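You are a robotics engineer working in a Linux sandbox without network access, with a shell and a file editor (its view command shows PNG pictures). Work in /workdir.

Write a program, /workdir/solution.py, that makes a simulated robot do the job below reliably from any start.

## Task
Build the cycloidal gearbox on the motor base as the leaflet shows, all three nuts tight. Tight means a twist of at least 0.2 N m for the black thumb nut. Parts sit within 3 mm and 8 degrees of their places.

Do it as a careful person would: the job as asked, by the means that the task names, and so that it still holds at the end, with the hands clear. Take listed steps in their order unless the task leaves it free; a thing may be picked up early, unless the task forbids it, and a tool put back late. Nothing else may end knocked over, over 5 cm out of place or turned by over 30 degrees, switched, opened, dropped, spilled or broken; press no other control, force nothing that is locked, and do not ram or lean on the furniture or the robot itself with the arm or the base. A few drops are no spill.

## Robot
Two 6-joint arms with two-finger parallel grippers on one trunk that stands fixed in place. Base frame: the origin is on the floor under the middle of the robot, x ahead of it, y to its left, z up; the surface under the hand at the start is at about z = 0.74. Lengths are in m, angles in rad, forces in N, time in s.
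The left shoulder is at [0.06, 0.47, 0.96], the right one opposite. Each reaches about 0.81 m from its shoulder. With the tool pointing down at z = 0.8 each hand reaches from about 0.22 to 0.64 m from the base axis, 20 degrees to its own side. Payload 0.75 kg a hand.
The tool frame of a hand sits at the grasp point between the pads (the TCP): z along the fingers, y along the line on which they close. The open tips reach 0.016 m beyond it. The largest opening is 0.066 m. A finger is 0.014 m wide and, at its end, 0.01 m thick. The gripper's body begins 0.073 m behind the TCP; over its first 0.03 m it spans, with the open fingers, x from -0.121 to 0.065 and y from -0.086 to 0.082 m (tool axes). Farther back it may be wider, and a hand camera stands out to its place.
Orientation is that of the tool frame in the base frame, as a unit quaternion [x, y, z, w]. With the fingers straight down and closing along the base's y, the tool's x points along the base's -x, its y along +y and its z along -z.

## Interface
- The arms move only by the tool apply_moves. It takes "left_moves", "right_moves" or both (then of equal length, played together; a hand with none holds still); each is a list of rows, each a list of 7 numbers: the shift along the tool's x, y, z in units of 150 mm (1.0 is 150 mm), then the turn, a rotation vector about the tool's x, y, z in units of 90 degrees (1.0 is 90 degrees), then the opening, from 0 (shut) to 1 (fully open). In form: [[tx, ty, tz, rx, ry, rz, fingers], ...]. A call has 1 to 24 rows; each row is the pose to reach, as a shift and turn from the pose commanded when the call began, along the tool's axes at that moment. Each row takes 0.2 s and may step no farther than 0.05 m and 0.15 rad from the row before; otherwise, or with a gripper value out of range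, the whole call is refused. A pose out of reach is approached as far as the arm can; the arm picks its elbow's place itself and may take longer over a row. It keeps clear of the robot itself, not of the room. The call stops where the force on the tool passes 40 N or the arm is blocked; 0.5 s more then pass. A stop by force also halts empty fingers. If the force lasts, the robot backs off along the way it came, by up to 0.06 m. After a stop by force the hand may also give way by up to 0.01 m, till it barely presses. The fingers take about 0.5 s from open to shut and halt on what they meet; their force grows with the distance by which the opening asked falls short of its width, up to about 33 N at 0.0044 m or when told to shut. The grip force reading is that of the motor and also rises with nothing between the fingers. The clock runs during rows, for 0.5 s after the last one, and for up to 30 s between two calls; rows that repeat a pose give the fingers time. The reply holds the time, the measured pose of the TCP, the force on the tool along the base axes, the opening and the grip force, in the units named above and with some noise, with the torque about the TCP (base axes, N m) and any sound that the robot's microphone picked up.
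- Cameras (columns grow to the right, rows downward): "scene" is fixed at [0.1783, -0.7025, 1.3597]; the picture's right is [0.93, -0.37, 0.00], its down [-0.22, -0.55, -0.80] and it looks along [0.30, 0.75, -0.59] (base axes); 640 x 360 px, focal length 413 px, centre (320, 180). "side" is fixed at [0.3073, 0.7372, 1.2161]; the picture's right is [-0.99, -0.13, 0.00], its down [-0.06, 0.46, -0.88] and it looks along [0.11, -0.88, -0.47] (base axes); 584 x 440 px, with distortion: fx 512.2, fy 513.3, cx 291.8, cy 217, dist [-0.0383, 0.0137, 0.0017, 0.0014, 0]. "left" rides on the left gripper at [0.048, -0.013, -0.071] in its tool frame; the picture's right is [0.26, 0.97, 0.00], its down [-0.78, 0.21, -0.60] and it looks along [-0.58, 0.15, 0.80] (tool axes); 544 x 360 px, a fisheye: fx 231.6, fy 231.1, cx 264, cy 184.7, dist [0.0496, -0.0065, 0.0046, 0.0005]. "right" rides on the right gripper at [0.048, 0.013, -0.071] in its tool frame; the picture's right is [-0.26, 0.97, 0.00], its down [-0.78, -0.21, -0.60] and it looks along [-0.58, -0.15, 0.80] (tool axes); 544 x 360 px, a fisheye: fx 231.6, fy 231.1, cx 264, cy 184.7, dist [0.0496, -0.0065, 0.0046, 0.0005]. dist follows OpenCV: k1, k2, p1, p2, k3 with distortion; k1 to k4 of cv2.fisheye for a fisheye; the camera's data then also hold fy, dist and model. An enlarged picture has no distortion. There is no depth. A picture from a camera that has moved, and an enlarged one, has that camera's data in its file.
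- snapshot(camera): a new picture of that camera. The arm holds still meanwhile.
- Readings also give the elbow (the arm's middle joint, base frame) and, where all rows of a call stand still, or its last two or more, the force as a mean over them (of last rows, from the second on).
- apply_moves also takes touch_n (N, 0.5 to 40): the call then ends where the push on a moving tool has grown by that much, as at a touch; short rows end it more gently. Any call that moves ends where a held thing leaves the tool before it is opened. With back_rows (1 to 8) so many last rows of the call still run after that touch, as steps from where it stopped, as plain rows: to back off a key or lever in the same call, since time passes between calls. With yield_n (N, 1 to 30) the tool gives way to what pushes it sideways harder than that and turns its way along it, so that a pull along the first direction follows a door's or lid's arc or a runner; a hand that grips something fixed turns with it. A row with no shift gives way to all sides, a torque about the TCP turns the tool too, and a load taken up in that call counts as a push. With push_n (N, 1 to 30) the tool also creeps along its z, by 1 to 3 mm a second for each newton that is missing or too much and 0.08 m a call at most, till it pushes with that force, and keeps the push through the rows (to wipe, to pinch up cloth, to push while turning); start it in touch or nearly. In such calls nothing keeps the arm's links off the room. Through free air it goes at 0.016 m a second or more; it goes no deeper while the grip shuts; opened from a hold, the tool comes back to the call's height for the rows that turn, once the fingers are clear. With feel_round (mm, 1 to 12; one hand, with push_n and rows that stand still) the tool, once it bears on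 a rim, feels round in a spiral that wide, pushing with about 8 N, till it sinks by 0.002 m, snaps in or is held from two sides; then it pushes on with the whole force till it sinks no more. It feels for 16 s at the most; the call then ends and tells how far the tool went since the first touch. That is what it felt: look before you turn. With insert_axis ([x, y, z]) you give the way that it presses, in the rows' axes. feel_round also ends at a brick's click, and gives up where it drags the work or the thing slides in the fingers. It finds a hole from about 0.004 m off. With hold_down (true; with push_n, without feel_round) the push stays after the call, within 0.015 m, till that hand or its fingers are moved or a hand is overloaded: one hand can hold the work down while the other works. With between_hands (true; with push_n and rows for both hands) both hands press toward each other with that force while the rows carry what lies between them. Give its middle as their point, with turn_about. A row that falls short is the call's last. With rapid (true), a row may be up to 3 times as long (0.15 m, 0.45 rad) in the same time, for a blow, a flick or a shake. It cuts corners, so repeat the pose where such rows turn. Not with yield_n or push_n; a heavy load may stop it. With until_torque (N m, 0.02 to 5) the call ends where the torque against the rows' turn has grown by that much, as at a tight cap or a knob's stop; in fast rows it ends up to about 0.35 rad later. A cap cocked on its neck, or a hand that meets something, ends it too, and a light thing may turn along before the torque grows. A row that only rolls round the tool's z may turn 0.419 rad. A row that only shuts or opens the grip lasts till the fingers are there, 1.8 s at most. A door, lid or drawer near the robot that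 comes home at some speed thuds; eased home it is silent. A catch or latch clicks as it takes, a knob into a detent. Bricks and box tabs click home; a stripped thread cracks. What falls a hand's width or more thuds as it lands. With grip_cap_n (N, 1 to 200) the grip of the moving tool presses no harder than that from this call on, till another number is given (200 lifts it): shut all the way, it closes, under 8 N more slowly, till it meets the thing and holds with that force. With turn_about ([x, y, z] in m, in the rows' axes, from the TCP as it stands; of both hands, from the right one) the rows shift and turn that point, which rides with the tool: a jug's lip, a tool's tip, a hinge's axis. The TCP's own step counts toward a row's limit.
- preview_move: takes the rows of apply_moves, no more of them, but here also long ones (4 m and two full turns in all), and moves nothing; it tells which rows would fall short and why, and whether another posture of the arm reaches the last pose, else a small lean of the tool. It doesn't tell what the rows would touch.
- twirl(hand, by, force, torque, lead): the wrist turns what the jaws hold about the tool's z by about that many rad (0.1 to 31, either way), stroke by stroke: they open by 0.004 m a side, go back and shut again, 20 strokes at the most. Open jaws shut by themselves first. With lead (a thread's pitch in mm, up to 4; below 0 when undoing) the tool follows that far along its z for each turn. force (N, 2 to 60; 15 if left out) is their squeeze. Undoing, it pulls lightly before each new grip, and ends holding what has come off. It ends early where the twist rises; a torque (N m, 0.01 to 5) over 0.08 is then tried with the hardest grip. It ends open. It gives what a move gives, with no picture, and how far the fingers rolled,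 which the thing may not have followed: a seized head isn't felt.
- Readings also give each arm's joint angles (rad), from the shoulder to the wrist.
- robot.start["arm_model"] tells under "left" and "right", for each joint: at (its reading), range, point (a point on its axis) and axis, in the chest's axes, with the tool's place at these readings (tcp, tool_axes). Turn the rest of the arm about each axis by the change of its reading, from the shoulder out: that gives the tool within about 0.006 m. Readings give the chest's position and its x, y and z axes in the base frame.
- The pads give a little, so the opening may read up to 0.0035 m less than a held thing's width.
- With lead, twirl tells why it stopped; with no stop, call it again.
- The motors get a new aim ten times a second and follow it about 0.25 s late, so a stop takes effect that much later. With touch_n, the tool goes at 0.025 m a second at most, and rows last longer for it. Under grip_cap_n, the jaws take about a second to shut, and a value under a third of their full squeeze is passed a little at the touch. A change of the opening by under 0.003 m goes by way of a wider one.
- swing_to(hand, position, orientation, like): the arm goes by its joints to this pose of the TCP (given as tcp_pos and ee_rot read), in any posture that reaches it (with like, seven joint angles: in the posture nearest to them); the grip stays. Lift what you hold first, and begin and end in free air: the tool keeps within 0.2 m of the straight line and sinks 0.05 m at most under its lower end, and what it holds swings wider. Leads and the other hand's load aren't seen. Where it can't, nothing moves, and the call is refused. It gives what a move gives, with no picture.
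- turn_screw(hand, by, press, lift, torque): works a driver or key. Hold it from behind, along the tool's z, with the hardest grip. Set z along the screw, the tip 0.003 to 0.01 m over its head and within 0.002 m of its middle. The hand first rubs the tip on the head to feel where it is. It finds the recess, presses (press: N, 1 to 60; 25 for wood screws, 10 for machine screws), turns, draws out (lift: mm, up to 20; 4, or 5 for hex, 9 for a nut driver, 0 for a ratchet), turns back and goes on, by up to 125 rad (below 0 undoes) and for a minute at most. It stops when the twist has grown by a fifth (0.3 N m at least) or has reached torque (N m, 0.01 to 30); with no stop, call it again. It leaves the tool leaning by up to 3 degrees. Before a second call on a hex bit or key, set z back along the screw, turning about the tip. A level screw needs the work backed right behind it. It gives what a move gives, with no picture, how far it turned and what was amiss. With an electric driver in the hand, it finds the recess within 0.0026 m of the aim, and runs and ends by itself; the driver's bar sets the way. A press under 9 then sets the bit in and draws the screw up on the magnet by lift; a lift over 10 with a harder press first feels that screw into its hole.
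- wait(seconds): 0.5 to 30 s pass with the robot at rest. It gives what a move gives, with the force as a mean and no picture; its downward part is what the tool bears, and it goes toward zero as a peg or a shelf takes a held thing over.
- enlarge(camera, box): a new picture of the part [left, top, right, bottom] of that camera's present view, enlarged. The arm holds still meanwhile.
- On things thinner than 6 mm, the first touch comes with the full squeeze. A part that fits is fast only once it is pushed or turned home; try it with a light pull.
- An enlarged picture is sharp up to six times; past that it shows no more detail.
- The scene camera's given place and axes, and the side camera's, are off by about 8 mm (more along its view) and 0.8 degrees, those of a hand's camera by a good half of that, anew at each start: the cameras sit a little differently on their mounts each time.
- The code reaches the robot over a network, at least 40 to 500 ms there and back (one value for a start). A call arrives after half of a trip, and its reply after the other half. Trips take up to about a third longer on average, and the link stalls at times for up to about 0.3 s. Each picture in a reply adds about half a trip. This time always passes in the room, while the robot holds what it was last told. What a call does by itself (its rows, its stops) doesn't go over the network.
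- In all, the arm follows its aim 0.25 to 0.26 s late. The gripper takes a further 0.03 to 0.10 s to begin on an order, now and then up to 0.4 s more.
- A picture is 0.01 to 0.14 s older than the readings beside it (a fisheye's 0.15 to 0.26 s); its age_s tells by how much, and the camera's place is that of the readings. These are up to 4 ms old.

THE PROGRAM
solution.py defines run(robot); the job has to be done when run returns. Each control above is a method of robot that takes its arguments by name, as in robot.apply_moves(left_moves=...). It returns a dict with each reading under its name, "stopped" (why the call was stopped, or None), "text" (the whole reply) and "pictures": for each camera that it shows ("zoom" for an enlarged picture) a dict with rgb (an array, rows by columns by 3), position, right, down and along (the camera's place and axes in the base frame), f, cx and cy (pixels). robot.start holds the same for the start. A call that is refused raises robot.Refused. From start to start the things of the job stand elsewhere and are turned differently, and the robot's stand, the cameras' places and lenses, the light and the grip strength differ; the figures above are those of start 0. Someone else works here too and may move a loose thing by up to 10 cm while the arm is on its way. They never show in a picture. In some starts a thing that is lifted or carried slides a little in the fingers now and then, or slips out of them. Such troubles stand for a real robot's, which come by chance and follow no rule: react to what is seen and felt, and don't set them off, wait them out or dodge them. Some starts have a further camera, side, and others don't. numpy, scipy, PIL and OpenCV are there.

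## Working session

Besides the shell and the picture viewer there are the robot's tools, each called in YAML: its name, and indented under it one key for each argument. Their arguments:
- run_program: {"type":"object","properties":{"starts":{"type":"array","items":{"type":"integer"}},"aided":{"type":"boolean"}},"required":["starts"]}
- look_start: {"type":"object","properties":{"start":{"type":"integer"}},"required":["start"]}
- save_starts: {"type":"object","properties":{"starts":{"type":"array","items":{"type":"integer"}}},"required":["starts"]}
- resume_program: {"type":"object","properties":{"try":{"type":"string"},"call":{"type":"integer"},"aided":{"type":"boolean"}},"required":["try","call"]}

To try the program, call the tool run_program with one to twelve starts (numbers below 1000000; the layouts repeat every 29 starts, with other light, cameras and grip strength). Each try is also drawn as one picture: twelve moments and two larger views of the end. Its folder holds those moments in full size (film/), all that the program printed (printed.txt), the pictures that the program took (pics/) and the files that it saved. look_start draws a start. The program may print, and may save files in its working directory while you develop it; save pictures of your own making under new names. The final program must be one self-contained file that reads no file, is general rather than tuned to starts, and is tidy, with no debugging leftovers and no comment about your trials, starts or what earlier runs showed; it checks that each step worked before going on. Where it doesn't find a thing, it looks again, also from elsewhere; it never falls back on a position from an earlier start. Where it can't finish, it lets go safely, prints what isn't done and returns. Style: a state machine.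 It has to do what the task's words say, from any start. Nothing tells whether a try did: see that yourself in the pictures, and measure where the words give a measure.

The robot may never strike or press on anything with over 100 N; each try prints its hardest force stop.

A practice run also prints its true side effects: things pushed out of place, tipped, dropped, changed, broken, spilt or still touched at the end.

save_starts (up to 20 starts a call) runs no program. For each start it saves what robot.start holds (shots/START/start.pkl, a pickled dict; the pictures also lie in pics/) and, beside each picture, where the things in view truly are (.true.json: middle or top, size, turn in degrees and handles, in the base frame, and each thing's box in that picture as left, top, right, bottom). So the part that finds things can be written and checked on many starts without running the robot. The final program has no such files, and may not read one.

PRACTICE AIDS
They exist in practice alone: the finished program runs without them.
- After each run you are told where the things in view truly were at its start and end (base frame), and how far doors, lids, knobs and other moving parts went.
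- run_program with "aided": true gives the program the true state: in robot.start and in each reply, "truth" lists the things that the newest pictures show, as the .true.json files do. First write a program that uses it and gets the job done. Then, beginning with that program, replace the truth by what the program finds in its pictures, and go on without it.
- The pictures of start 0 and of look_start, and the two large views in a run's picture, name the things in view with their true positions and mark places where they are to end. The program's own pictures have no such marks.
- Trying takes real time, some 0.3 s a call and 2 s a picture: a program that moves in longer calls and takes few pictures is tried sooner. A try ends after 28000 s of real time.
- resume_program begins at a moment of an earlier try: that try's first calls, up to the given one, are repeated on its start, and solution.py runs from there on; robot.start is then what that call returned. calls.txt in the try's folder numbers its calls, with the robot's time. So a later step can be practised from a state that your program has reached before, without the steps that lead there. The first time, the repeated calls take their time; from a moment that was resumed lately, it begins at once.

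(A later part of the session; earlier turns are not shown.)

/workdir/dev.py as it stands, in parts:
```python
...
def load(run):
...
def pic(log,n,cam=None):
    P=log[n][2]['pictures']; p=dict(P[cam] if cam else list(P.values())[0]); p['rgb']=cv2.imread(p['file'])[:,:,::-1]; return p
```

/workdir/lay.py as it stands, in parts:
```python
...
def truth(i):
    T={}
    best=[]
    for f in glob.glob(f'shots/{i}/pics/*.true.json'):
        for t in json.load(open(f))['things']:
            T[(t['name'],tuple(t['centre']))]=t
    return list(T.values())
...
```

```bash
cd /workdir && cat src/a_core.py src/b_vision.py
```

```text
import cv2
import numpy as np
from scipy.optimize import least_squares
from scipy.spatial.transform import Rotation

MM = 0.001
UP = np.array([0.0, 0.0, 1.0])
TABLE = 0.74


# ---------------------------------------------------------------- rigid motions

def turn(vector):
    return cv2.Rodrigues(np.asarray(vector, float))[0]


def turn_of(matrix):
    return Rotation.from_matrix(matrix).as_rotvec()


def rot_y(angle):
    c, s = np.cos(angle), np.sin(angle)
    return np.array([[c, 0, s], [0, 1, 0], [-s, 0, c]])


def rot_z(angle):
    c, s = np.cos(angle), np.sin(angle)
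    return np.array([[c, -s, 0], [s, c, 0], [0, 0, 1]])


def polar(radius, angle):
    return np.stack([radius * np.cos(angle), radius * np.sin(angle)], -1)


def wrap(angle, period=2 * np.pi):
    return (angle + period / 2) % period - period / 2


def length(vectors):
    return np.linalg.norm(vectors, axis=-1)


class Pose:
    """A place p and axes R. a @ b chains two poses, a(points) maps points."""

    def __init__(self, p=(0, 0, 0), R=np.eye(3)):
        self.p, self.R = np.array(p, float), R

    def __matmul__(self, other):
        return Pose(self(other.p), self.R @ other.R)

    def __call__(self, points):
        return np.asarray(points) @ self.R.T + self.p

    def inverse(self):
        return Pose(-self.p @ self.R, self.R.T)

    def shifted(self, shift):
        return Pose(self.p + shift, self.R)

    def nudged(self, step):
        """Shifted by step[:3] and turned about its own origin by step[3:], in the outer axes."""
        return Pose(self.p + step[:3], turn(step[3:]) @ self.R)

    def minus(self, other):
        return np.r_[self.p - other.p, turn_of(self.R @ other.R.T)]

    @property
    def yaw(self):
        return np.arctan2(self.R[1, 0] - self.R[0, 1], self.R[0, 0] + self.R[1, 1])

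    @property
    def lean(self):
        return np.arccos(np.clip(self.R[2, 2], -1, 1))


# ---------------------------------------------------------------- kinematics

SIDES = {"left": 1, "right": -1}
UPPER_ARM, FOREARM, HAND = np.array([0.05955, 0, 0.3]), 0.3, 0.1998
ELBOW_BEND = np.arctan2(UPPER_ARM[0], UPPER_ARM[2])
POINTING_DOWN = np.diag([-1.0, 1.0, -1.0])


def chain(shoulder, q):
    """Tool pose, a point on each joint's axis, and the axes."""
    waist = rot_z(q[0])
    upper = waist @ rot_y(q[1])
    fore = upper @ rot_y(q[2])
    rolled = fore @ rot_z(q[3])
    hand = rolled @ rot_y(q[4]) @ rot_z(q[5])
    elbow = shoulder + upper @ UPPER_ARM
    wrist = elbow + fore[:, 2] * FOREARM
    points = np.array([shoulder, shoulder, elbow, wrist, wrist, wrist])
    axes = np.array([UP, upper[:, 1], upper[:, 1], fore[:, 2], rolled[:, 1], hand[:, 2]])
    return Pose(wrist + hand[:, 2] * HAND, hand), points, axes


def jacobian(shoulder, q):
    tool, points, axes = chain(shoulder, q)
    return np.vstack([np.cross(axes, tool.p - points).T, axes.T])


def solve_joints(shoulder, tool):
    """The elbow-up joint angles for a tool pose, or None where it is out of reach."""
    wrist = tool.p - tool.R[:, 2] * HAND - shoulder
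    upper = length(UPPER_ARM)
    cosine = (wrist @ wrist - upper ** 2 - FOREARM ** 2) / (2 * upper * FOREARM)
    if abs(cosine) > 1:
        return None
    bend = np.arccos(cosine)
    waist = np.arctan2(wrist[1], wrist[0])
    lift = (np.arctan2(length(wrist[:2]), wrist[2]) - ELBOW_BEND
            - np.arctan2(FOREARM * np.sin(bend), upper + FOREARM * cosine))
    elbow = bend + ELBOW_BEND
    m = (rot_z(waist) @ rot_y(lift + elbow)).T @ tool.R
    return np.array([waist, lift, elbow, np.arctan2(m[1, 2], m[0, 2]),
                     np.arccos(np.clip(m[2, 2], -1, 1)), np.arctan2(m[2, 1], -m[2, 0])])


def gravity_torques(q):
    """Rough torque of the links' weight at each joint."""
    tool, points, axes = chain(np.zeros(3), q)
    links = ((8, points[2] / 2, 2), (9, (points[2] + points[3]) / 2, 3), (9, points[3] + 0.09 * tool.R[:, 2], 6))
    torques = np.zeros(6)
    for weight, centre, joints in links:
        arm = centre - points[:joints]
        torques[:joints] += weight * (arm[:, 0] * axes[:joints, 1] - arm[:, 1] * axes[:joints, 0])
    return torques


def leaning(heading, tilt, spin=0.0):
    """Tool axes with the fingers tilted from straight down toward a heading."""
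    return rot_z(heading) @ rot_y(-tilt) @ POINTING_DOWN @ rot_z(spin)


def camera_mount(side):
    along = np.array([-0.5772, 0.1532 * side, 0.8021])
    along /= length(along)
    right = np.array([0.2558 * side, 0.9667, 0.0])
    right -= along * (along @ right)
    right /= length(right)
    return Pose([0.0481, -0.01275 * side, -0.0709], np.array([right, np.cross(along, right), along]).T)


# ---------------------------------------------------------------- pictures

def picture_pose(picture):
    u, _, v = np.linalg.svd(np.array([picture["right"], picture["down"], picture["along"]], float).T)
    return Pose(picture["position"], u @ v)


class View:
    """A picture with its lens and the pose that it was taken from."""

    def __init__(self, picture, pose):
        self.pose = pose
        self.rgb = np.ascontiguousarray(picture["rgb"])
        self.size = np.array(self.rgb.shape[1::-1])
        self.focal = np.array([picture["f"], picture.get("fy") or picture["f"]])
        self.centre = np.array([picture["cx"], picture["cy"]]) - 0.5
        self.fisheye = picture.get("model") == "fisheye"
        self.dist = picture.get("dist")
        self.covered = np.zeros(self.rgb.shape[:2], np.uint8)
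        self.blurs = {}

    def tones(self, blur=0.8):
        """The logarithm of the colours, in which an edge is as strong in shade as in light."""
        if blur not in self.blurs:
            self.blurs[blur] = cv2.GaussianBlur(np.log(self.rgb.astype(np.float32) + 12), (0, 0), blur)
        return self.blurs[blur]

    def project(self, points):
        c = (np.asarray(points) - self.pose.p) @ self.pose.R
        if self.fisheye:
            off = np.maximum(np.hypot(c[..., 0], c[..., 1]), 1e-9)
            angle = np.arctan2(off, c[..., 2])
            bent = angle * np.polyval(np.r_[self.dist[::-1], 1], angle * angle)
            return self.centre + self.focal * c[..., :2] * (bent / off)[..., None]
        return self.centre + self.focal * c[..., :2] / np.maximum(c[..., 2:], 1e-4)

    def scale(self, point):
        """Pixels to the metre at a point."""
        return self.focal[0] / length(point - self.pose.p)

    def sample(self, image, pixels):
        flat = np.clip(pixels, -9, 9999).astype(np.float32).reshape(-1, 2)
        padded = np.resize(flat, (-(-len(flat) // 512), 512, 2))
        values = cv2.remap(image, padded, None, cv2.INTER_LINEAR, borderMode=cv2.BORDER_REPLICATE)
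        return values.reshape(-1, *image.shape[2:])[:len(flat)].reshape(pixels.shape[:-1] + image.shape[2:])

    def shows(self, pixels):
        inside = ((pixels > 3) & (pixels < self.size - 4)).all(-1)
        return inside & (self.sample(self.covered, pixels) == 0)

    def cover(self, points, margin=3):
        """Marks the outline of these points as hiding what lies behind it."""
        ahead = (points - self.pose.p) @ self.pose.R[:, 2] > 0.005
        if ahead.sum() > 2:
            hull = cv2.convexHull(np.clip(self.project(points[ahead]), -9999, 9999).astype(np.int32))
            cv2.fillConvexPoly(self.covered, hull, 255)
            cv2.polylines(self.covered, [hull], True, 255, 2 * margin)


# ---------------------------------------------------------------- shapes made of edges

def hidden(points, eye, solids):
    """Which points an upright cylinder (x, y, radius, foot, top) hides from the eye."""
    if not len(solids):
        return np.zeros(len(points), bool)
    solids = np.asarray(solids)[:, None]
    ray = eye - points
    rise = np.where(abs(ray[:, 2]) < 1e-9, 1e-9, ray[:, 2])
    a, b = (np.clip((solids[..., k] - points[:, 2]) / rise, 0, 1) for k in (3, 4))
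    low, high = np.minimum(a, b), np.maximum(a, b)
    gap = solids[..., :2] - points[:, :2]
    nearest = np.clip((gap * ray[:, :2]).sum(-1) / ((ray[:, :2] ** 2).sum(-1) + 1e-12), low, high)
    return ((high > low + 1e-6) & (length(gap - nearest[..., None] * ray[:, :2]) < solids[..., 2])).any(0)


class Shape:
    """The creases and round walls of a thing. It is described in mm and kept in m."""

    def __init__(self, spacing=1.2):
        self.spacing = spacing
        self.creases = np.zeros((0, 4, 3))
        self.walls = []
        self.solids = []

    def add(self, points, tangents, face, other_face):
        rows = np.stack(np.broadcast_arrays(points * MM, tangents, face, other_face), 1)
        self.creases = np.concatenate([self.creases, rows])
        return self

    def turned(self, profile, at=(0, 0), arc=(0, 2 * np.pi)):
        """A lathe profile of (radius, height), up the outside and inward. Its ends are no edges."""
        profile = np.array(profile, float)
        steps = np.diff(profile, axis=0)
        normals = steps[:, ::-1] * [1, -1] / length(steps)[:, None]
        for k, (radius, z) in enumerate(profile[1:-1]):
            count = max(10, int((arc[1] - arc[0]) * radius / self.spacing))
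            out = np.c_[polar(1, arc[0] + (np.arange(count) + 0.5) * (arc[1] - arc[0]) / count), np.zeros(count)]
            self.add(out * radius + [*at, z], np.cross(UP, out), *(out * n[0] + UP * n[1] for n in normals[k:k + 2]))
        for (r0, z0), (r1, z1) in zip(profile, profile[1:]):
            if r0 == r1 and z1 > z0:
                self.walls.append(np.array([*at, r0, z0, z1]) * MM)
                self.solid(at, r0, z0, z1)
        return self

    def solid(self, at, radius, foot, top):
        self.solids.append(np.array([*at, radius - 0.3, foot + 0.2, top - 0.2]) * MM)
        return self

    def line(self, a, b, face, other_face):
        a, b = np.array(a, float), np.array(b, float)
        count = max(1, int(length(b - a) / self.spacing))
        share = (np.arange(count)[:, None] + 0.5) / count
        return self.add(a + share * (b - a), (b - a) / length(b - a), face, other_face)

    def prism(self, outline, foot, top, upright_edges=False):
        """An anticlockwise outline, drawn up from foot to top."""
        ahead = np.roll(outline, -1, 0)
        faces = np.cross(np.c_[ahead - outline, np.zeros(len(outline))], UP)
        faces /= length(faces)[:, None]
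        for k, (a, b) in enumerate(zip(outline, ahead)):
            self.line([*a, foot], [*b, foot], faces[k], -UP).line([*a, top], [*b, top], faces[k], UP)
            if upright_edges:
                self.line([*a, foot + 1], [*a, top - 1], faces[k], faces[k - 1])
        return self

    def edges(self, eye):
        """Points on the edges seen from the eye, their tangents, and a number for each."""
        points, tangents = self.creases[:, 0], self.creases[:, 1]
        ray = eye - points
        seen = (self.creases[:, 2:] * ray[:, None]).sum(-1).max(1) > 0.08 * length(ray)
        for x, y, radius, foot, top in self.walls:
            toward = eye[:2] - [x, y]
            count = max(1, int((top - foot) / MM / self.spacing))
            heights = foot + (np.arange(count) + 0.5) / count * (top - foot)
            for sign in (1, -1):
                angle = np.arctan2(toward[1], toward[0]) + sign * np.arccos(min(radius / length(toward), 1))
                points = np.r_[points, np.c_[np.tile([x, y] + polar(radius, angle), (count, 1)), heights]]
                tangents = np.r_[tangents, np.tile(UP, (count, 1))]
                seen = np.r_[seen, np.full(count, length(toward) > 1.5 * radius)]
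        numbers = np.nonzero(seen)[0]
        numbers = numbers[~hidden(points[numbers], eye, self.solids)]
        return points[numbers], tangents[numbers], numbers


# ---------------------------------------------------------------- fitting shapes to pictures

def outline_in(view, shape, pose, solids=()):
    """Where the shape's visible edges fall in a view: points, pixels, normals and numbers."""
    points, tangents, numbers = shape.edges(pose.inverse()(view.pose.p))
    points = pose(points)
    pixels = view.project(points)
    along = view.project(points + 1e-4 * tangents @ pose.R.T) - pixels
    normals = along[:, ::-1] * [-1, 1] / np.maximum(length(along), 1e-9)[:, None]
    keep = ~hidden(points, view.pose.p, solids)
    if len(points):
        keep &= view.shows(pixels)
    return points[keep], pixels[keep], normals[keep], numbers[keep]


def edges_across(view, pixels, normals, reach, count=5):
    """The strongest edges along each normal: their distances in pixels and their weights."""
    steps = np.arange(-reach - 1, reach + 1.01, 0.5)
    lanes = np.array([-1.5, 0, 1.5])[:, None, None, None] * (normals[:, ::-1] * [-1, 1])[:, None]
    profile = view.sample(view.tones(), pixels[:, None] + steps[:, None] * normals[:, None] + lanes).mean(0)
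    slope = np.sqrt(((profile[:, 2:] - profile[:, :-2]) ** 2).mean(-1))
    before, here, after = slope[:, :-2], slope[:, 1:-1], slope[:, 2:]
    places = steps[2:-2] + 0.25 * np.clip((before - after) / np.minimum(before - 2 * here + after, -1e-9), -1, 1)
    peaks = here * ((here >= before) & (here > after))
    best = np.argsort(-peaks, 1)[:, :count]
    peaks = np.take_along_axis(peaks, best, 1)
    weights = peaks ** 3 / (peaks ** 3 + 0.015 ** 3) * np.sqrt(np.minimum(peaks / 0.08, 1))
    return np.take_along_axis(places, best, 1), weights


class Fit:
    """A shape's pose refined on the edges in some views, from a guess with known spreads.

    score is the share of the visible edges that were found, information what they tell of the pose."""

    def __init__(self, shape, views, guess, spread, widths=(1.5, 0.8, 0.4, 0.2), solids=()):
        self.pose, self.score, self.count, self.information = guess, 0.0, 0, np.zeros((6, 6))
        prior = np.diag(1 / np.square(spread)) if np.ndim(spread) == 1 else spread
        for width in widths:
            rows = [row for view in views for row in self.measure(view, shape, width * MM, solids)]
            if not rows:
                return
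            slopes, places, weights, sigmas = (np.concatenate(column) for column in zip(*rows))
            drift, step = self.pose.minus(guess), np.zeros(6)
            for _ in range(12):
                belief = weights * np.exp(-0.5 * ((places - (slopes @ step)[:, None]) / sigmas[:, None]) ** 2)
                belief /= belief.sum(1, keepdims=True) + 0.1
                scaled = slopes / (2 * sigmas[:, None]) ** 2
                self.information = (scaled * belief.sum(1)[:, None]).T @ slopes
                step = np.linalg.solve(self.information + prior, scaled.T @ (belief * places).sum(1) - prior @ drift)
            self.pose = self.pose.nudged(step)
            self.score, self.count = belief.sum(1).mean(), len(belief)

    def measure(self, view, shape, width, solids):
        points, pixels, normals, _ = outline_in(view, shape, self.pose, solids)
        if len(points) >= 4:
            sigma = max(0.6, width * view.scale(self.pose.p))
            places, weights = edges_across(view, pixels, normals, int(3 * sigma) + 2)
            shifts = np.stack([((view.project(points + 1e-5 * axis) - pixels) * normals).sum(1) / 1e-5
                               for axis in np.eye(3)], 1)
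            yield np.c_[shifts, np.cross(points - self.pose.p, shifts)], places, weights, np.full(len(points), sigma)


def edge_votes(view, shape, pose, shifts, width, solids=(), most=150):
    """For each shift of the pose: the sum of edge strength under the shape's edges, and their count."""
    points, _, normals, _ = outline_in(view, shape, pose, solids)
    if len(points) < 4:
        return np.zeros(len(shifts)), np.zeros(len(shifts))
    pick = np.unique(np.linspace(0, len(points) - 1, most).astype(int))
    blur = round(float(np.clip(width * view.scale(pose.p), 0.8, 6)) * 2) / 2
    pixels = view.project(points[pick] + shifts[:, None])
    across = normals[pick] * blur
    tones = view.tones(blur)
    rise = view.sample(tones, pixels + across) - view.sample(tones, pixels - across)
    run = view.sample(tones, pixels + across[:, ::-1] * [-1, 1]) - view.sample(tones, pixels - across[:, ::-1] * [-1, 1])
    rise, run = (rise ** 2).mean(-1), (run ** 2).mean(-1)
    shown = view.shows(pixels)
    return ((rise - run) / (rise + run + 0.04 ** 2) * shown).sum(1), shown.sum(1)


def grid(reach, step):
    """Level shifts that fill a disc."""
    line = np.arange(-int(reach / step), int(reach / step) + 1) * step
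    shifts = np.stack(np.meshgrid(line, line, [0.0]), -1).reshape(-1, 3)
    return shifts[length(shifts) <= reach + 1e-9]


def scan(shape, views, poses, shifts, width, solids=()):
    """The best of the poses under each of the shifts, and its score."""
    best = (-1.0, poses[0])
    for pose in poses:
        votes, counts = np.sum([edge_votes(view, shape, pose, shifts, width, solids) for view in views], 0)
        scores = votes / (np.maximum(counts, 0.7 * counts.max()) + 5)
        if scores.max() > best[0]:
            best = (scores.max(), pose.shifted(shifts[scores.argmax()]))
    return best[1], best[0]
```

```bash
cd /workdir && cat src/c_shapes.py src/d_arm.py
```

```text
# ---------------------------------------------------------------- the gearbox (mm)

PLATE = 0.062
HOLES = polar(33.0, np.arange(7) * 2 * np.pi / 7 - np.pi / 2)
POSTS = polar(58.0, np.arange(3) * 2 * np.pi / 3)
LOBES = np.arange(6) * np.pi / 3
ECCENTRIC = 2.0
ALWAYS = np.array([1.0, 0.0, -1.0])


def base_shape():
    shape = Shape(2.0).turned([(0, -13.7), (68, -13.7), (68, -0.8), (67.2, 0), (0, 0)])
    shape.turned([(0, -61.6), (67.9, -61.6), (67.9, -61)])
    for hole in HOLES:
        shape.turned([(8, 0), (6.35, 0), (5.15, -1.4), (5.15, -9)], hole)
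    for post in POSTS:
        shape.prism(post + polar(5.85, LOBES), 0, 27.5, upright_edges=True).solid(post, 5.3, 0, 27.5)
        shape.turned([(2.9, 29), (2.9, 47)], post)
    return shape.turned([(4, 1), (4, 15)]).turned([(2, 18), (2, 29)])


def roller_shape():
    return Shape(0.8).turned([(3.8, 0), (5, 1.2), (5, 35.8), (3.8, 37), (0, 37)])


def cam_shape():
    """Its flat faces +x, and its bore is shifted that way."""
    shape = Shape(0.6).turned([(8, 0), (9, 1), (9, 21), (8, 22), (0, 22)])
    for radius, flat, z in ((4.9, 3.7, 22), (4.25, 3.05, 21.4)):
        corner = np.arccos(flat / radius)
        shape.turned([(radius + 1, z), (radius, z), (0, z - 1)], (ECCENTRIC, 0), (corner, 2 * np.pi - corner))
        ends = polar(radius, np.array([-corner, corner])) + [ECCENTRIC, 0]
        shape.line([*ends[0], z], [*ends[1], z], UP, UP)
    return shape


def disc_shape():
    """A lobe points along +x."""
    angles = np.arange(144) * np.pi / 72
    shape = Shape().prism(polar(27.45 + 1.98 * np.cos(6 * angles) - 0.18 * np.cos(12 * angles), angles), 0.6, 9.6)
    shape.solid((0, 0), 25, 0, 10).turned([(13, 10), (12, 10), (12, 21.6), (9.2, 21.6), (9.2, 15)])
    for hole in polar(18.5, LOBES):
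        shape.turned([(9, 9.7), (4.95, 9.7), (4.95, 5)], hole)
    return shape


def flange_shape():
    """A pin stands on +x."""
    shape = Shape().turned([(0, 20.5), (23, 20.5), (23, 24.6), (22.5, 25.1), (9.9, 25.1), (9.9, 54.5), (8.4, 56), (0, 56)])
    for pin in polar(18.5, LOBES):
        shape.turned([(1.5, 0), (2.5, 1), (2.5, 20.5)], pin)
    return shape


def cover_shape():
    """A corner points along +x. The plate is clear, so that its lower edges show all round."""
    outline = []
    for post in POSTS:
        heading = np.arctan2(post[1], post[0])
        outline += [*(post + polar(9, heading + np.linspace(-0.95, 0.95, 9))), polar(41.5, heading + np.pi / 3)]
    shape = Shape(1.5).prism(np.array(outline), 0, 6)
    shape.creases[:, 3] = UP
    for post in POSTS:
        shape.turned([(9, 6), (3.6, 6), (3.6, 2)], post).turned([(9, 0), (5.3, 0), (0, 0)], post)
    return shape.turned([(30, 6), (17.9, 6), (17.9, 19.4), (10.3, 19.7), (10.3, 6)])


def nut_shape():
    return Shape(0.8).turned([(0, 0.4), (7.4, 0.4), (7.4, 6.8), (12.8, 6.8), (12.8, 16.2), (3.3, 16.6), (3.3, 10)])


# ---------------------------------------------------------------- the gripper (mm, tool axes)

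TIP = np.array([2.5, 0.0, 16.0])
SPAN = 0.066


def finger_section(depth, width, side):
    """The corners of a finger's cross-section, so far behind its tip."""
    back, front = -2.5 - 0.334 * depth, 7.6 + 0.204 * depth
    inner, outer = width / MM / 2 + 0.09 * depth, width / MM / 2 + 1.7 + 0.428 * depth
    return np.array([[x, side * y, TIP[2] - depth] for x in (back, front) for y in (inner, outer)])


def fingers_shape(width):
    shape = Shape(1.0)
    for side in (1, -1):
        tip, root = finger_section(0, width, side), finger_section(30, width, side)
        for a, b in ((tip[0], tip[2]), (tip[0], root[0]), (tip[3], root[3])):
            shape.line(a, b, ALWAYS, ALWAYS)
    return shape


def finger_hulls(width):
    """Convex pieces, in m, that together hold both fingers."""
    for side in (1, -1):
        yield np.r_[finger_section(0, width, side), finger_section(50, width, side)] * MM
        inner, outer = side * (width / MM / 2 + 4), side * (width / MM / 2 + 26)
        yield np.array([[x, y, z] for x, z in ((-20, -32), (19, -32), (30, -42), (30, -62), (-30, -62))
                        for y in (inner, outer)]) * MM


# ---------------------------------------------------------------- one arm

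class Trouble(Exception):
    """A step did not go as it should."""


class Arm:
    """One arm: its readings, a model of their errors, and moves that allow for joint friction."""

    LOW = np.array([-3.0, -1.75, 0.55, -2.9, 0.15, -2.95])
    HIGH = np.array([3.0, 1.2, 2.9, 2.9, 2.12, 2.95])
    # The root's shift and turn, joint offsets, sag under gravity, the camera's shift and turn.
    ERROR_SPREAD = np.r_[[0.003] * 3, 0.004, 0.004, 0.03, 0.02, 0.02, [0.05] * 3,
                         0.001, 0.002, 0.005, 0.005, [0.006] * 3, [0.008] * 3]
    # How far the command leads a joint that moves up or down, and the part that grows with its load.
    LEAD = np.array([[4, 11, 10, 7, 7, 7], [-4, -35, -10, -7, -7, -7]]) * MM
    LEAD_BY_LOAD = np.zeros((2, 6))

    def __init__(self, robot, name):
        self.robot, self.name, self.side = robot, name, SIDES[name]
        self.signs = np.array([-self.side, 1, 1, -self.side, 1, -self.side])
        self.shoulder = np.add(robot.start["chest position"], robot.start["arm_model"][name]["point"][1])
        self.errors = np.zeros(len(self.ERROR_SPREAD))
        self.sightings = []
        self.leads = self.LEAD.copy()
        self.opening = 1.0
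        self.read(robot.start)
        self.aim = self.q.copy()

    # Readings and their errors.

    def read(self, reply):
        q = np.array(reply[self.name + "_joint angles"])[[0, 1, 3, 4, 5, 6]] * self.signs
        tool = Pose(reply[self.name + "_tcp_pos"], Rotation.from_quat(reply[self.name + "_ee_rot"]).as_matrix())
        weights = np.repeat([6.0, 0.75], 3)
        slopes = jacobian(self.shoulder, q) * weights[:, None]
        gap = tool.minus(chain(self.shoulder, q)[0]) * weights
        self.q = q + np.linalg.solve(slopes.T @ slopes + np.eye(6), slopes.T @ gap)
        self.width = reply[self.name + "_width"]
        self.reply = reply
        return reply

    def offsets(self, q, errors):
        return np.r_[0, errors[6:11]] + np.r_[0, errors[11:15], 0] * gravity_torques(q)

    def root(self, errors):
        return Pose(self.shoulder).nudged(errors[:6])

    def tool_at(self, q, errors=None):
        errors = self.errors if errors is None else errors
        return self.root(errors) @ chain(np.zeros(3), q + self.offsets(q, errors))[0]

    def mount(self, errors=None):
        return camera_mount(self.side).nudged((self.errors if errors is None else errors)[15:])

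    @property
    def tool(self):
        return self.tool_at(self.q)

    def joints_for(self, tool):
        """The readings at which the tool truly has this pose, or None where the arm cannot take it."""
        q = solve_joints(np.zeros(3), self.root(self.errors).inverse() @ tool)
        if q is None:
            return None
        q = wrap(q - self.offsets(q, self.errors))
        return q if (q > self.LOW).all() and (q < self.HIGH).all() else None

    def heading(self, point):
        return np.arctan2(*(point - self.shoulder)[1::-1])

    def within_reach(self, tool):
        """The joints for this pose, drawn toward the shoulder as far as need be."""
        inward = -np.r_[polar(1, self.heading(tool.p)), 0]
        for distance in np.arange(0, 0.4, 0.003):
            q = self.joints_for(tool.shifted(inward * distance))
            if q is not None:
                return q
        raise Trouble("the %s arm cannot take a pose" % self.name)

    def note(self, view, fit, landmark):
        """Keeps a sighting of the base, or of the fingers, for the calibration."""
        axes = np.kron(np.eye(2), view.pose.R)
        floor = np.diag(np.repeat([2e-4, 1e-3], 3) ** 2)
        spread = np.linalg.inv(axes.T @ fit.information @ axes + np.eye(6)) + floor
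        self.sightings.append((view.q, landmark, view.pose.inverse() @ fit.pose, np.linalg.cholesky(np.linalg.inv(spread)).T))

    def calibrate(self, base, base_spread):
        """Fits the error model to all sightings. Returns the base's pose, which is fitted with it."""
        def base_at(x):
            return base.nudged(np.array([x[-3], x[-2], 0, 0, 0, x[-1]]))

        def residuals(x):
            rows = [x / np.r_[self.ERROR_SPREAD, base_spread]]
            for q, landmark, seen, weights in self.sightings:
                camera = self.mount(x[:-3])
                thing = self.tool_at(q, x[:-3]).inverse() @ base_at(x) if landmark == "base" else Pose()
                rows.append(weights @ (camera.inverse() @ thing).minus(seen))
            return np.concatenate(rows)

        x = least_squares(residuals, np.r_[self.errors, 0, 0, 0], x_scale=0.01, max_nfev=12).x
        self.errors = x[:-3]
        return base_at(x)

    # Pictures.

    def photograph(self, points=None):
        """The camera's whole view, or an enlargement that holds these points."""
        reply = (self.robot.snapshot(camera=self.name) if points is None
                 else self.robot.enlarge(camera=self.name, box=self.frame(points)))
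        picture, = reply["pictures"].values()
        view = View(picture, Pose())
        view.q, view.width = self.q, self.width
        view.turn = turn_of((chain(self.shoulder, self.q)[0] @ camera_mount(self.side)).R.T @ picture_pose(picture).R)
        return self.register(view)

    def register(self, view):
        """Gives a view the pose that the error model now implies, and masks the fingers in it."""
        tool = self.tool_at(view.q)
        view.pose = tool @ self.mount() @ Pose(R=turn(view.turn if length(view.turn) > 0.01 else np.zeros(3)))
        view.covered[:] = 0
        for hull in finger_hulls(view.width):
            view.cover(tool(hull))
        return view

    def frame(self, points):
        lens = View(self.robot.start["pictures"][self.name], self.tool @ self.mount())
        pixels = np.clip(lens.project(points), 0, lens.size)
        low, high = pixels.min(0), pixels.max(0)
        half = min(max((high - low).max() / 2 + 3, 35), 150)
        centre = np.clip((low + high) / 2, half, lens.size - half)
        return [int(v) for v in np.r_[centre - half, centre + half]]

    # Moves.

    def swing(self, q):
        """Goes through free air by the joints. This also makes the command known."""
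        tool = chain(self.shoulder, q)[0]
        like = np.insert(q * self.signs, 2, 0.0)
        self.read(self.robot.swing_to(hand=self.name, position=tool.p.tolist(), like=like.tolist(),
                                      orientation=Rotation.from_matrix(tool.R).as_quat().tolist()))
        self.aim = q.copy()

    def send(self, aims, openings=None, **options):
        """Plays joint commands as rows, with rows in between where a step would be too long."""
        openings = [self.opening] * len(aims) if openings is None else openings
        rows, last = [], self.aim
        for aim, opening in zip(aims, openings):
            step = chain(self.shoulder, aim)[0].minus(chain(self.shoulder, last)[0])
            count = int(max(length(step[:3]) / 0.046, length(step[3:]) / 0.14)) + 1
            rows += [(last + (aim - last) * (k + 1) / count, opening) for k in range(count)]
            last = aim
        for first in range(0, len(rows), 20):
            batch = rows[first:first + 20]
            start = chain(self.shoulder, self.aim)[0].inverse()
            steps = [(start @ chain(self.shoulder, aim)[0], opening) for aim, opening in batch]
            moves = [[*(step.p / 0.15), *(turn_of(step.R) / (np.pi / 2)), opening] for step, opening in steps]
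            self.read(self.robot.apply_moves(**{self.name + "_moves": np.array(moves).tolist()}, **options))
            self.aim, self.opening = batch[-1]
            if self.reply["stopped"]:
                break
        return self.reply

    def lead(self, q):
        return self.leads + self.LEAD_BY_LOAD * gravity_torques(q)

    def follow(self, path, settle=1, learn=False, **options):
        """Moves through joint readings, each command leading its joint by the friction."""
        path = np.array([self.q, *path])
        ways, aims, anchor = np.full(6, -1), [], path[0].copy()
        kept = self.aim - self.q
        for k, q in enumerate(path):
            ahead = path[min(k + 1, len(path) - 1)]
            moving = abs(ahead - anchor) > 4e-4
            ways = np.where(moving, ahead < anchor, ways)
            anchor = np.where(moving, ahead, anchor)
            aims.append(q + np.where(ways < 0, kept, self.lead(q)[ways, range(6)]))
        reply = self.send(aims + aims[-1:] * settle, **options)
        if learn and not reply["stopped"]:
            for joint in np.nonzero(ways >= 0)[0]:
                self.leads[ways[joint], joint] += 0.7 * np.clip((path[-1] - self.q)[joint], -0.01, 0.01)
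        return reply

    def line(self, goal, speed, start=None):
        """Joint readings along the straight way to a tool pose, at so many m/s."""
        start = start or self.tool
        way = goal.minus(start)
        count = int(max(length(way[:3]), length(way[3:]) * 0.15) / (0.2 * speed)) + 1
        return [self.within_reach(start.nudged(way * (k + 1) / count)) for k in range(count)]

    def arc(self, q, start=None):
        """Joint readings on the direct way to q."""
        start = self.q if start is None else start
        pace = abs(q - start) / [0.07, 0.07, 0.08, 0.12, 0.12, 0.13]
        return list(np.linspace(start, q, int(pace.max()) + 2)[1:])

    def settle_at(self, goal, speed=0.03, tolerance=0.0004, tries=3):
        """Brings the tool to a pose in free air, correcting until the readings agree."""
        for _ in range(tries):
            self.follow(self.line(goal, speed), learn=True)
            miss = self.tool.minus(goal)
            if length(miss[:3] * [1, 1, 0.4]) < tolerance and length(miss[3:]) < 0.01:
                break

    def set_width(self, width, **options):
        return self.send([self.aim] * 2, [float(np.clip(width / SPAN, 0, 1))] * 2, **options)
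```

```bash
cd /workdir && cat src/e_find.py x1.py lay.py
```

```text
# ---------------------------------------------------------------- finding things

BASE = base_shape()


def ball(centre, radius):
    return centre + radius * np.r_[np.eye(3), -np.eye(3)]


def find_base(view):
    """Looks all over a view for the ring of seven dark holes, and fits the base there."""
    step = 0.002
    plane = np.stack(np.meshgrid(np.arange(0.15, 0.8, step), np.arange(-0.45, 0.45, step), TABLE + PLATE,
                                 indexing="ij"), -1)[:, :, 0]
    pixels = view.project(plane)
    top = view.sample(view.tones(), pixels).mean(-1)
    dark = np.clip(cv2.GaussianBlur(top, (0, 0), 4) - cv2.GaussianBlur(top, (0, 0), 1.3), -0.1, 0.15) * view.shows(pixels)
    dark -= cv2.GaussianBlur(dark, (0, 0), 4)
    rings = []
    for size in (0.92, 0.96, 1.0, 1.04, 1.08):
        for yaw in np.arange(-4, 5) * 2 * np.pi / 63:
            holes = np.round(HOLES @ rot_z(yaw)[:2, :2].T * size * MM / step).astype(int)
            darkness = np.array([np.roll(dark, -hole, (0, 1)) for hole in holes])
            darkness = darkness.mean(0) - 0.7 * darkness.std(0)
            middle = plane.reshape(-1, 3)[darkness.argmax()]
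            rings.append((darkness.max(), Pose(view.pose.p + (middle - view.pose.p) / size, rot_z(yaw))))
    ring = max(rings, key=lambda found: found[0])[1]
    turns = [ring @ Pose(R=rot_z(k * 2 * np.pi / 7)) for k in range(7)]
    guess = scan(BASE, [view], turns, grid(0.002, 0.002), 0.002)[0]
    return Fit(BASE, [view], guess, [0.01, 0.01, 0.01, 0.05, 0.05, 0.1], (2.5, 2, 1.5, 1, 0.7))


def find_fingers(arm):
    """Fits the fingertips in their own hand's camera."""
    tool = arm.tool
    view = arm.photograph(tool(np.array([[0, y, z] for y in (-1, 1) for z in (0, 1)]) * [0, arm.width / 2 + 0.014, 0.025]))
    view.pose = arm.mount()
    view.covered[:] = 0
    shape = fingers_shape(arm.width)
    shifts = np.concatenate([grid(0.014, 0.001) + [0, 0, z] for z in np.arange(-0.018, 0.019, 0.0015)])
    guess = scan(shape, [view], [Pose()], shifts, 0.001)[0]
    return view, Fit(shape, [view], guess, [0.005] * 3 + [0.01] * 3, (1, 0.6, 0.3, 0.2))

def main(r):
    arms={h:Arm(r,h) for h in SIDES}
    def at(a,x,y,z,head,tilt,spin=0): return a.within_reach(Pose([x,y*a.side,z],leaning(head*a.side,tilt,spin*a.side)))
    for a in arms.values(): a.swing(at(a,0.26,0.42,1.06,-0.2,0))
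    base=None
    for a in arms.values():
        for k,v in enumerate([(0.29,0.08,1.02,0,0.3),(0.42,0.33,1.04,-1.57,0.3),(0.23,0.25,1.02,-0.6,0.0),(0.48,0.14,1.0,-2.2,0.1),None,None]):
            if v is None:
                h=a.heading(base.p)+(0.9 if k==4 else -0.3)*a.side; R=leaning(h,0.15 if k==4 else 0.45); m=a.mount()
                q=a.within_reach(Pose(base.p-R@(m.p+m.R[:,2]*0.24),R))
            else: q=at(a,*v)
            a.follow(a.arc(q),settle=2)
            if k==0:
                vw,f=find_fingers(a); a.note(vw,f,'fingers'); print('fingers',f.pose.minus(Pose())*1e3,round(f.score,2)); r.keep(tag='fingers',h=a.name,q=a.q,pose=(f.pose.p,f.pose.R))
            vw=a.photograph(); r.keep(tag='wide',h=a.name,q=a.q)
            if k<4:
                for box in ([70,0,282,212],[250,0,462,212]): r.enlarge(camera=a.name,box=box); r.keep(tag='tile',h=a.name,q=a.q)
            f=find_base(vw); s0=f.score
            if f.score>0.55:
                vw=a.photograph(ball(f.pose.p,0.075)); r.keep(tag='base',h=a.name,q=a.q)
                f=Fit(BASE,[vw],f.pose,[.005,.005,.005,.03,.03,.03],(1,.7,.4,.25))
                if f.score>0.55:
                    a.note(vw,f,'base')
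                    if base is None: base=Pose([*f.pose.p[:2],TABLE+PLATE],rot_z(f.pose.yaw))
                    e=f.pose.minus(base)*1e3
                    base=a.calibrate(base,[.03,.03,.1] if a.name=='left' else [.003,.003,.005]); print(a.name,k,'%.2f %.2f'%(s0,f.score),e.round(1),base.p,'%.1f'%np.degrees(base.yaw))
            else: print(a.name,k,'no base %.2f'%s0)
        print((a.errors*1e3).round(1)); r.keep(tag='cal',h=a.name,errors=a.errors,base=(base.p,base.R),sight=[(q,l,s.p,s.R,w) for q,l,s,w in a.sightings])
        a.follow(a.arc(at(a,0.26,0.42,1.06,-0.2,0)))
import pickle,json,glob,sys
import numpy as np, cv2
from PIL import Image
def truth(i):
    T={}
    best=[]
    for f in glob.glob(f'shots/{i}/pics/*.true.json'):
        for t in json.load(open(f))['things']:
            T[(t['name'],tuple(t['centre']))]=t
    return list(T.values())
if __name__=='__main__':
  for i in range(20):
    T=truth(i)
    print(i,len(T))
    for t in sorted(T,key=lambda t:t['name']):
        print('   ',t['name'],t['centre'],t['size'],t['yaw'],t['tilt'],t['foot_top_z'])
```

View /workdir/start0/pics/000_scene.png

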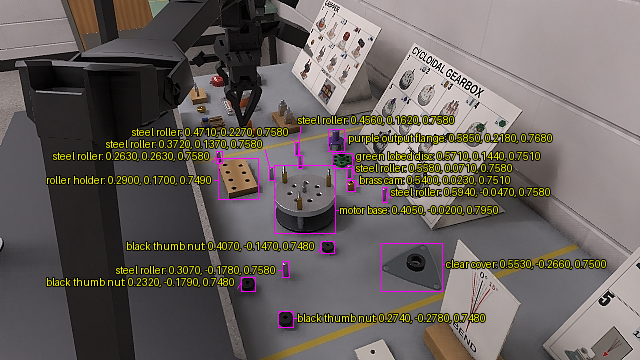

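```bash
cd /workdir && python3 - <<'E'
from lay import truth
import numpy as np
for i in (0,1,5):
    print(i)
    for t in sorted(truth(i),key=lambda t:t['name']): print('  ',t['name'],t['centre'],t['size'],t['yaw'])
E
ls runs; ls runs/008_start5 runs/008_start5/pics | head -80
```

```text
0
   black thumb nut [0.274, -0.278, 0.748] [0.026, 0.026, 0.017] -58.0
   black thumb nut [0.232, -0.179, 0.748] [0.026, 0.026, 0.017] 15.0
   black thumb nut [0.407, -0.147, 0.748] [0.026, 0.026, 0.017] 166.0
   brass cam [0.54, 0.023, 0.751] [0.018, 0.018, 0.022] -177.0
   clear cover [0.553, -0.266, 0.75] [0.12, 0.11, 0.02] -169.0
   green lobed disc [0.571, 0.144, 0.751] [0.054, 0.059, 0.022] 97.0
   motor base [0.405, -0.02, 0.795] [0.136, 0.136, 0.111] -90.0
   purple output flange [0.585, 0.218, 0.768] [0.046, 0.046, 0.056] 169.0
   roller holder [0.29, 0.17, 0.749] [0.14, 0.072, 0.018] -90.0
   steel roller [0.558, 0.071, 0.758] [0.01, 0.01, 0.037] 154.0
   steel roller [0.594, -0.047, 0.758] [0.01, 0.01, 0.037] -143.0
   steel roller [0.372, 0.137, 0.758] [0.01, 0.01, 0.037] 85.0
   steel roller [0.263, 0.263, 0.758] [0.01, 0.01, 0.037] 33.0
   steel roller [0.471, 0.227, 0.758] [0.01, 0.01, 0.037] -117.0
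   steel roller [0.456, 0.162, 0.758] [0.01, 0.01, 0.037] 78.0
   steel roller [0.307, -0.178, 0.758] [0.01, 0.01, 0.037] 161.0
1
   black thumb nut [0.565, -0.21, 0.748] [0.026, 0.026, 0.017] 62.0
   black thumb nut [0.461, -0.323, 0.748] [0.026, 0.026, 0.017] -64.0
   black thumb nut [0.343, -0.329, 0.748] [0.026, 0.026, 0.017] 63.0
   brass cam [0.395, 0.187, 0.751] [0.018, 0.018, 0.022] -9.0
   clear cover [0.596, -0.332, 0.75] [0.12, 0.11, 0.02] 164.0
   green lobed disc [0.498, 0.023, 0.751] [0.054, 0.059, 0.022] -16.0
   orange fingertip [0.435, 0.22, 0.753] [0.018, 0.018, 0.026] -90.0
   purple output flange [0.627, -0.075, 0.768] [0.046, 0.046, 0.056] -115.0
   roller holder [0.34, 0.02, 0.749] [0.14, 0.072, 0.018] -90.0
   steel roller [0.421, 0.047, 0.758] [0.01, 0.01, 0.037] -21.0
   steel roller [0.349, -0.094, 0.758] [0.01, 0.01, 0.037] 104.0
   steel roller [0.511, -0.057, 0.758] [0.01, 0.01, 0.037] -37.0
   steel roller [0.272, -0.18, 0.758] [0.01, 0.01, 0.037] 145.0
   steel roller [0.5, 0.144, 0.758] [0.01, 0.01, 0.037] -124.0
   steel roller [0.335, -0.139, 0.758] [0.01, 0.01, 0.037] 30.0
   steel roller [0.366, 0.145, 0.758] [0.01, 0.01, 0.037] 5.0
5
   black thumb nut [0.38, -0.357, 0.748] [0.026, 0.026, 0.017] -122.0
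   black thumb nut [0.306, -0.004, 0.748] [0.026, 0.026, 0.017] 167.0
   black thumb nut [0.342, -0.099, 0.748] [0.026, 0.026, 0.017] 129.0
   brass cam [0.372, 0.228, 0.751] [0.018, 0.018, 0.022] -116.0
   clear cover [0.501, -0.294, 0.75] [0.12, 0.11, 0.02] 139.0
   green lobed disc [0.443, 0.187, 0.751] [0.054, 0.059, 0.022] 30.0
   motor base [0.455, -0.07, 0.795] [0.136, 0.136, 0.111] -90.0
   purple output flange [0.576, -0.059, 0.768] [0.046, 0.046, 0.056] 2.0
   roller holder [0.34, 0.12, 0.749] [0.14, 0.072, 0.018] -90.0
   steel roller [0.509, 0.148, 0.758] [0.01, 0.01, 0.037] -20.0
   steel roller [0.446, 0.073, 0.758] [0.01, 0.01, 0.037] -12.0
   steel roller [0.321, -0.185, 0.758] [0.01, 0.01, 0.037] 49.0
   steel roller [0.279, 0.043, 0.758] [0.01, 0.01, 0.037] -33.0
   steel roller [0.321, -0.146, 0.758] [0.01, 0.01, 0.037] -101.0
   steel roller [0.267, -0.067, 0.758] [0.01, 0.01, 0.037] 82.0
   steel roller [0.598, 0.134, 0.758] [0.01, 0.01, 0.037] 114.0
001_start0
003_start3
004_start0
005_start0
006_start0
007_start0
008_start0
008_start1
008_start13
008_start15
008_start2
008_start5
runs/008_start5:
calls.txt
film
film.png
log.pkl
pics
printed.txt
solution.py

runs/008_start5/pics:
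000_left.json
000_left.png
000_right.json
000_right.png
000_scene.json
000_scene.png
000_side.json
000_side.png
005_zoom.json
005_zoom.png
006_left.json
006_left.png
007_zoom.json
007_zoom.png
008_zoom.json
008_zoom.png
012_left.json
012_left.png
013_zoom.json
013_zoom.png
014_zoom.json
014_zoom.png
017_left.json
017_left.png
018_zoom.json
018_zoom.png
019_zoom.json
019_zoom.png
022_left.json
022_left.png
023_zoom.json
023_zoom.png
024_zoom.json
024_zoom.png
025_zoom.json
025_zoom.png
029_left.json
029_left.png
030_zoom.json
030_zoom.png
033_left.json
033_left.png
034_zoom.json
034_zoom.png
038_zoom.json
038_zoom.png
039_right.json
039_right.png
040_zoom.json
040_zoom.png
041_zoom.json
041_zoom.png
042_zoom.json
042_zoom.png
046_right.json
046_right.png
047_zoom.json
047_zoom.png
048_zoom.json
048_zoom.png
049_zoom.json
049_zoom.png
052_right.json
052_right.png
053_zoom.json
053_zoom.png
054_zoom.json
054_zoom.png
055_zoom.json
055_zoom.png
```

```bash
cd /workdir && cat mont.py; cat > h1.py <<'E'
from dev import *
log,notes=load('runs/008_start13')
ims=[]
for n in notes:
    if n['tag']=='wide':
        p=pic(log,n['n']); ims.append((255*(p['rgb'][:,:,::-1]/255.)**0.7).astype(np.uint8))
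im=np.vstack([np.hstack(ims[i:i+3]) for i in range(0,12,3)])
cv2.imwrite('/tmp/a.png',im)
E
python3 h1.py; python3 - <<'E'
import sys; sys.path.insert(0,'/workdir')
import os; os.chdir('/workdir')
from lay import truth
import numpy as np
for i in range(20):
    T=truth(i); b=[t for t in T if t['name']=='motor base']
    if not b: print(i,'nobase'); continue
    b=np.array(b[0]['centre'][:2]); 
    P=b+0.058*np.array([[1,0],[-.5,.866],[-.5,-.866]])
    f=lambda p,s: np.hypot(p[0]-.06,p[1]-s*.47)
    print(i,b,'L %.3f R %.3f'%(f(b,1),f(b,-1)),'posts',[('%.3f'%min(f(p,1),f(p,-1))) for p in P], 'parts L/R', ' '.join('%s%.2f/%.2f'%(t['name'].split()[-1][:2],f(t['centre'],1),f(t['centre'],-1)) for t in T if t['name'].split()[-1] in('cam','disc','flange','cover')))
E
```

```text
import cv2, numpy as np, sys
def mont(files,out='/workdir/pics/m.png',cols=3,size=None):
    ims=[cv2.imread(f) if isinstance(f,str) else f for f in files]
    if size: ims=[cv2.resize(i,(size,int(i.shape[0]*size/i.shape[1])),interpolation=cv2.INTER_AREA) for i in ims]
    h=max(i.shape[0] for i in ims); w=max(i.shape[1] for i in ims)
    rows=(len(ims)+cols-1)//cols
    M=np.zeros((rows*h,cols*w,3),np.uint8)
    for k,i in enumerate(ims):
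        M[k//cols*h:k//cols*h+i.shape[0],k%cols*w:k%cols*w+i.shape[1]]=i
        if isinstance(files[k],str): cv2.putText(M,files[k].split('/')[-1][:-4],(k%cols*w+3,k//cols*h+14),0,0.45,(0,255,255),1)
    cv2.imwrite(out,M)
if __name__=='__main__':
    mont(sys.argv[3:],cols=int(sys.argv[1]),size=int(sys.argv[2]) or None)
0 [ 0.405 -0.02 ] L 0.599 R 0.567 posts ['0.604', '0.542', '0.510'] parts L/R ca0.66/0.69 di0.61/0.80 fl0.58/0.87 co0.89/0.53
1 nobase
2 [0.455 0.03 ] L 0.591 R 0.637 posts ['0.632', '0.535', '0.580'] parts L/R ca0.59/0.46 di0.43/0.84 fl0.68/0.82 co0.81/0.60
3 [ 0.455 -0.02 ] L 0.629 R 0.599 posts ['0.639', '0.572', '0.542'] parts L/R ca0.79/0.41 di0.46/0.86 fl0.66/0.74 co0.93/0.67
4 [0.455 0.03 ] L 0.591 R 0.637 posts ['0.632', '0.535', '0.580'] parts L/R ca0.61/0.80 di0.47/0.75 fl0.51/0.87 co0.82/0.58
5 [ 0.455 -0.07 ] L 0.669 R 0.562 posts ['0.604', '0.580', '0.506'] parts L/R ca0.39/0.76 di0.48/0.76 fl0.74/0.66 co0.88/0.47
6 nobase
7 [0.455 0.03 ] L 0.591 R 0.637 posts ['0.632', '0.535', '0.580'] parts L/R ca0.55/0.48 di0.45/0.81 fl0.51/0.89 co0.87/0.57
8 [ 0.455 -0.07 ] L 0.669 R 0.562 posts ['0.604', '0.580', '0.506'] parts L/R ca0.61/0.83 di0.69/0.40 fl0.71/0.67 co0.96/0.55
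9 [ 0.455 -0.07 ] L 0.669 R 0.562 posts ['0.604', '0.580', '0.506'] parts L/R ca0.72/0.67 di0.63/0.84 fl0.81/0.64 co0.94/0.57
10 [0.455 0.03 ] L 0.591 R 0.637 posts ['0.632', '0.535', '0.580'] parts L/R ca0.54/0.50 di0.77/0.68 fl0.66/0.48 co0.83/0.54
11 [ 0.405 -0.02 ] L 0.599 R 0.567 posts ['0.604', '0.542', '0.510'] parts L/R ca0.52/0.71 di0.47/0.76 fl0.73/0.69 co0.79/0.51
12 [0.405 0.08 ] L 0.521 R 0.649 posts ['0.561', '0.464', '0.542'] parts L/R ca0.65/0.78 di0.48/0.80 fl0.43/0.95 co0.74/0.59
13 [ 0.455 -0.12 ] L 0.710 R 0.528 posts ['0.572', '0.542', '0.473'] parts L/R ca0.72/0.41 di0.63/0.71 fl0.60/0.46 co0.90/0.40
14 [0.455 0.03 ] L 0.591 R 0.637 posts ['0.632', '0.535', '0.580'] parts L/R ca0.53/0.58 di0.63/0.80 fl0.65/0.99 co0.73/0.53
15 [0.505 0.08 ] L 0.592 R 0.707 posts ['0.636', '0.537', '0.606'] parts L/R ca0.60/0.57 di0.73/0.82 fl0.50/0.83 co0.77/0.66
16 [ 0.455 -0.07 ] L 0.669 R 0.562 posts ['0.604', '0.580', '0.506'] parts L/R ca0.61/0.44 di0.65/0.87 fl0.62/0.71 co0.93/0.55
17 nobase
18 [ 0.455 -0.07 ] L 0.669 R 0.562 posts ['0.604', '0.580', '0.506'] parts L/R ca0.76/0.50 di0.51/0.79 fl0.81/0.65 co0.88/0.56
19 nobase
```

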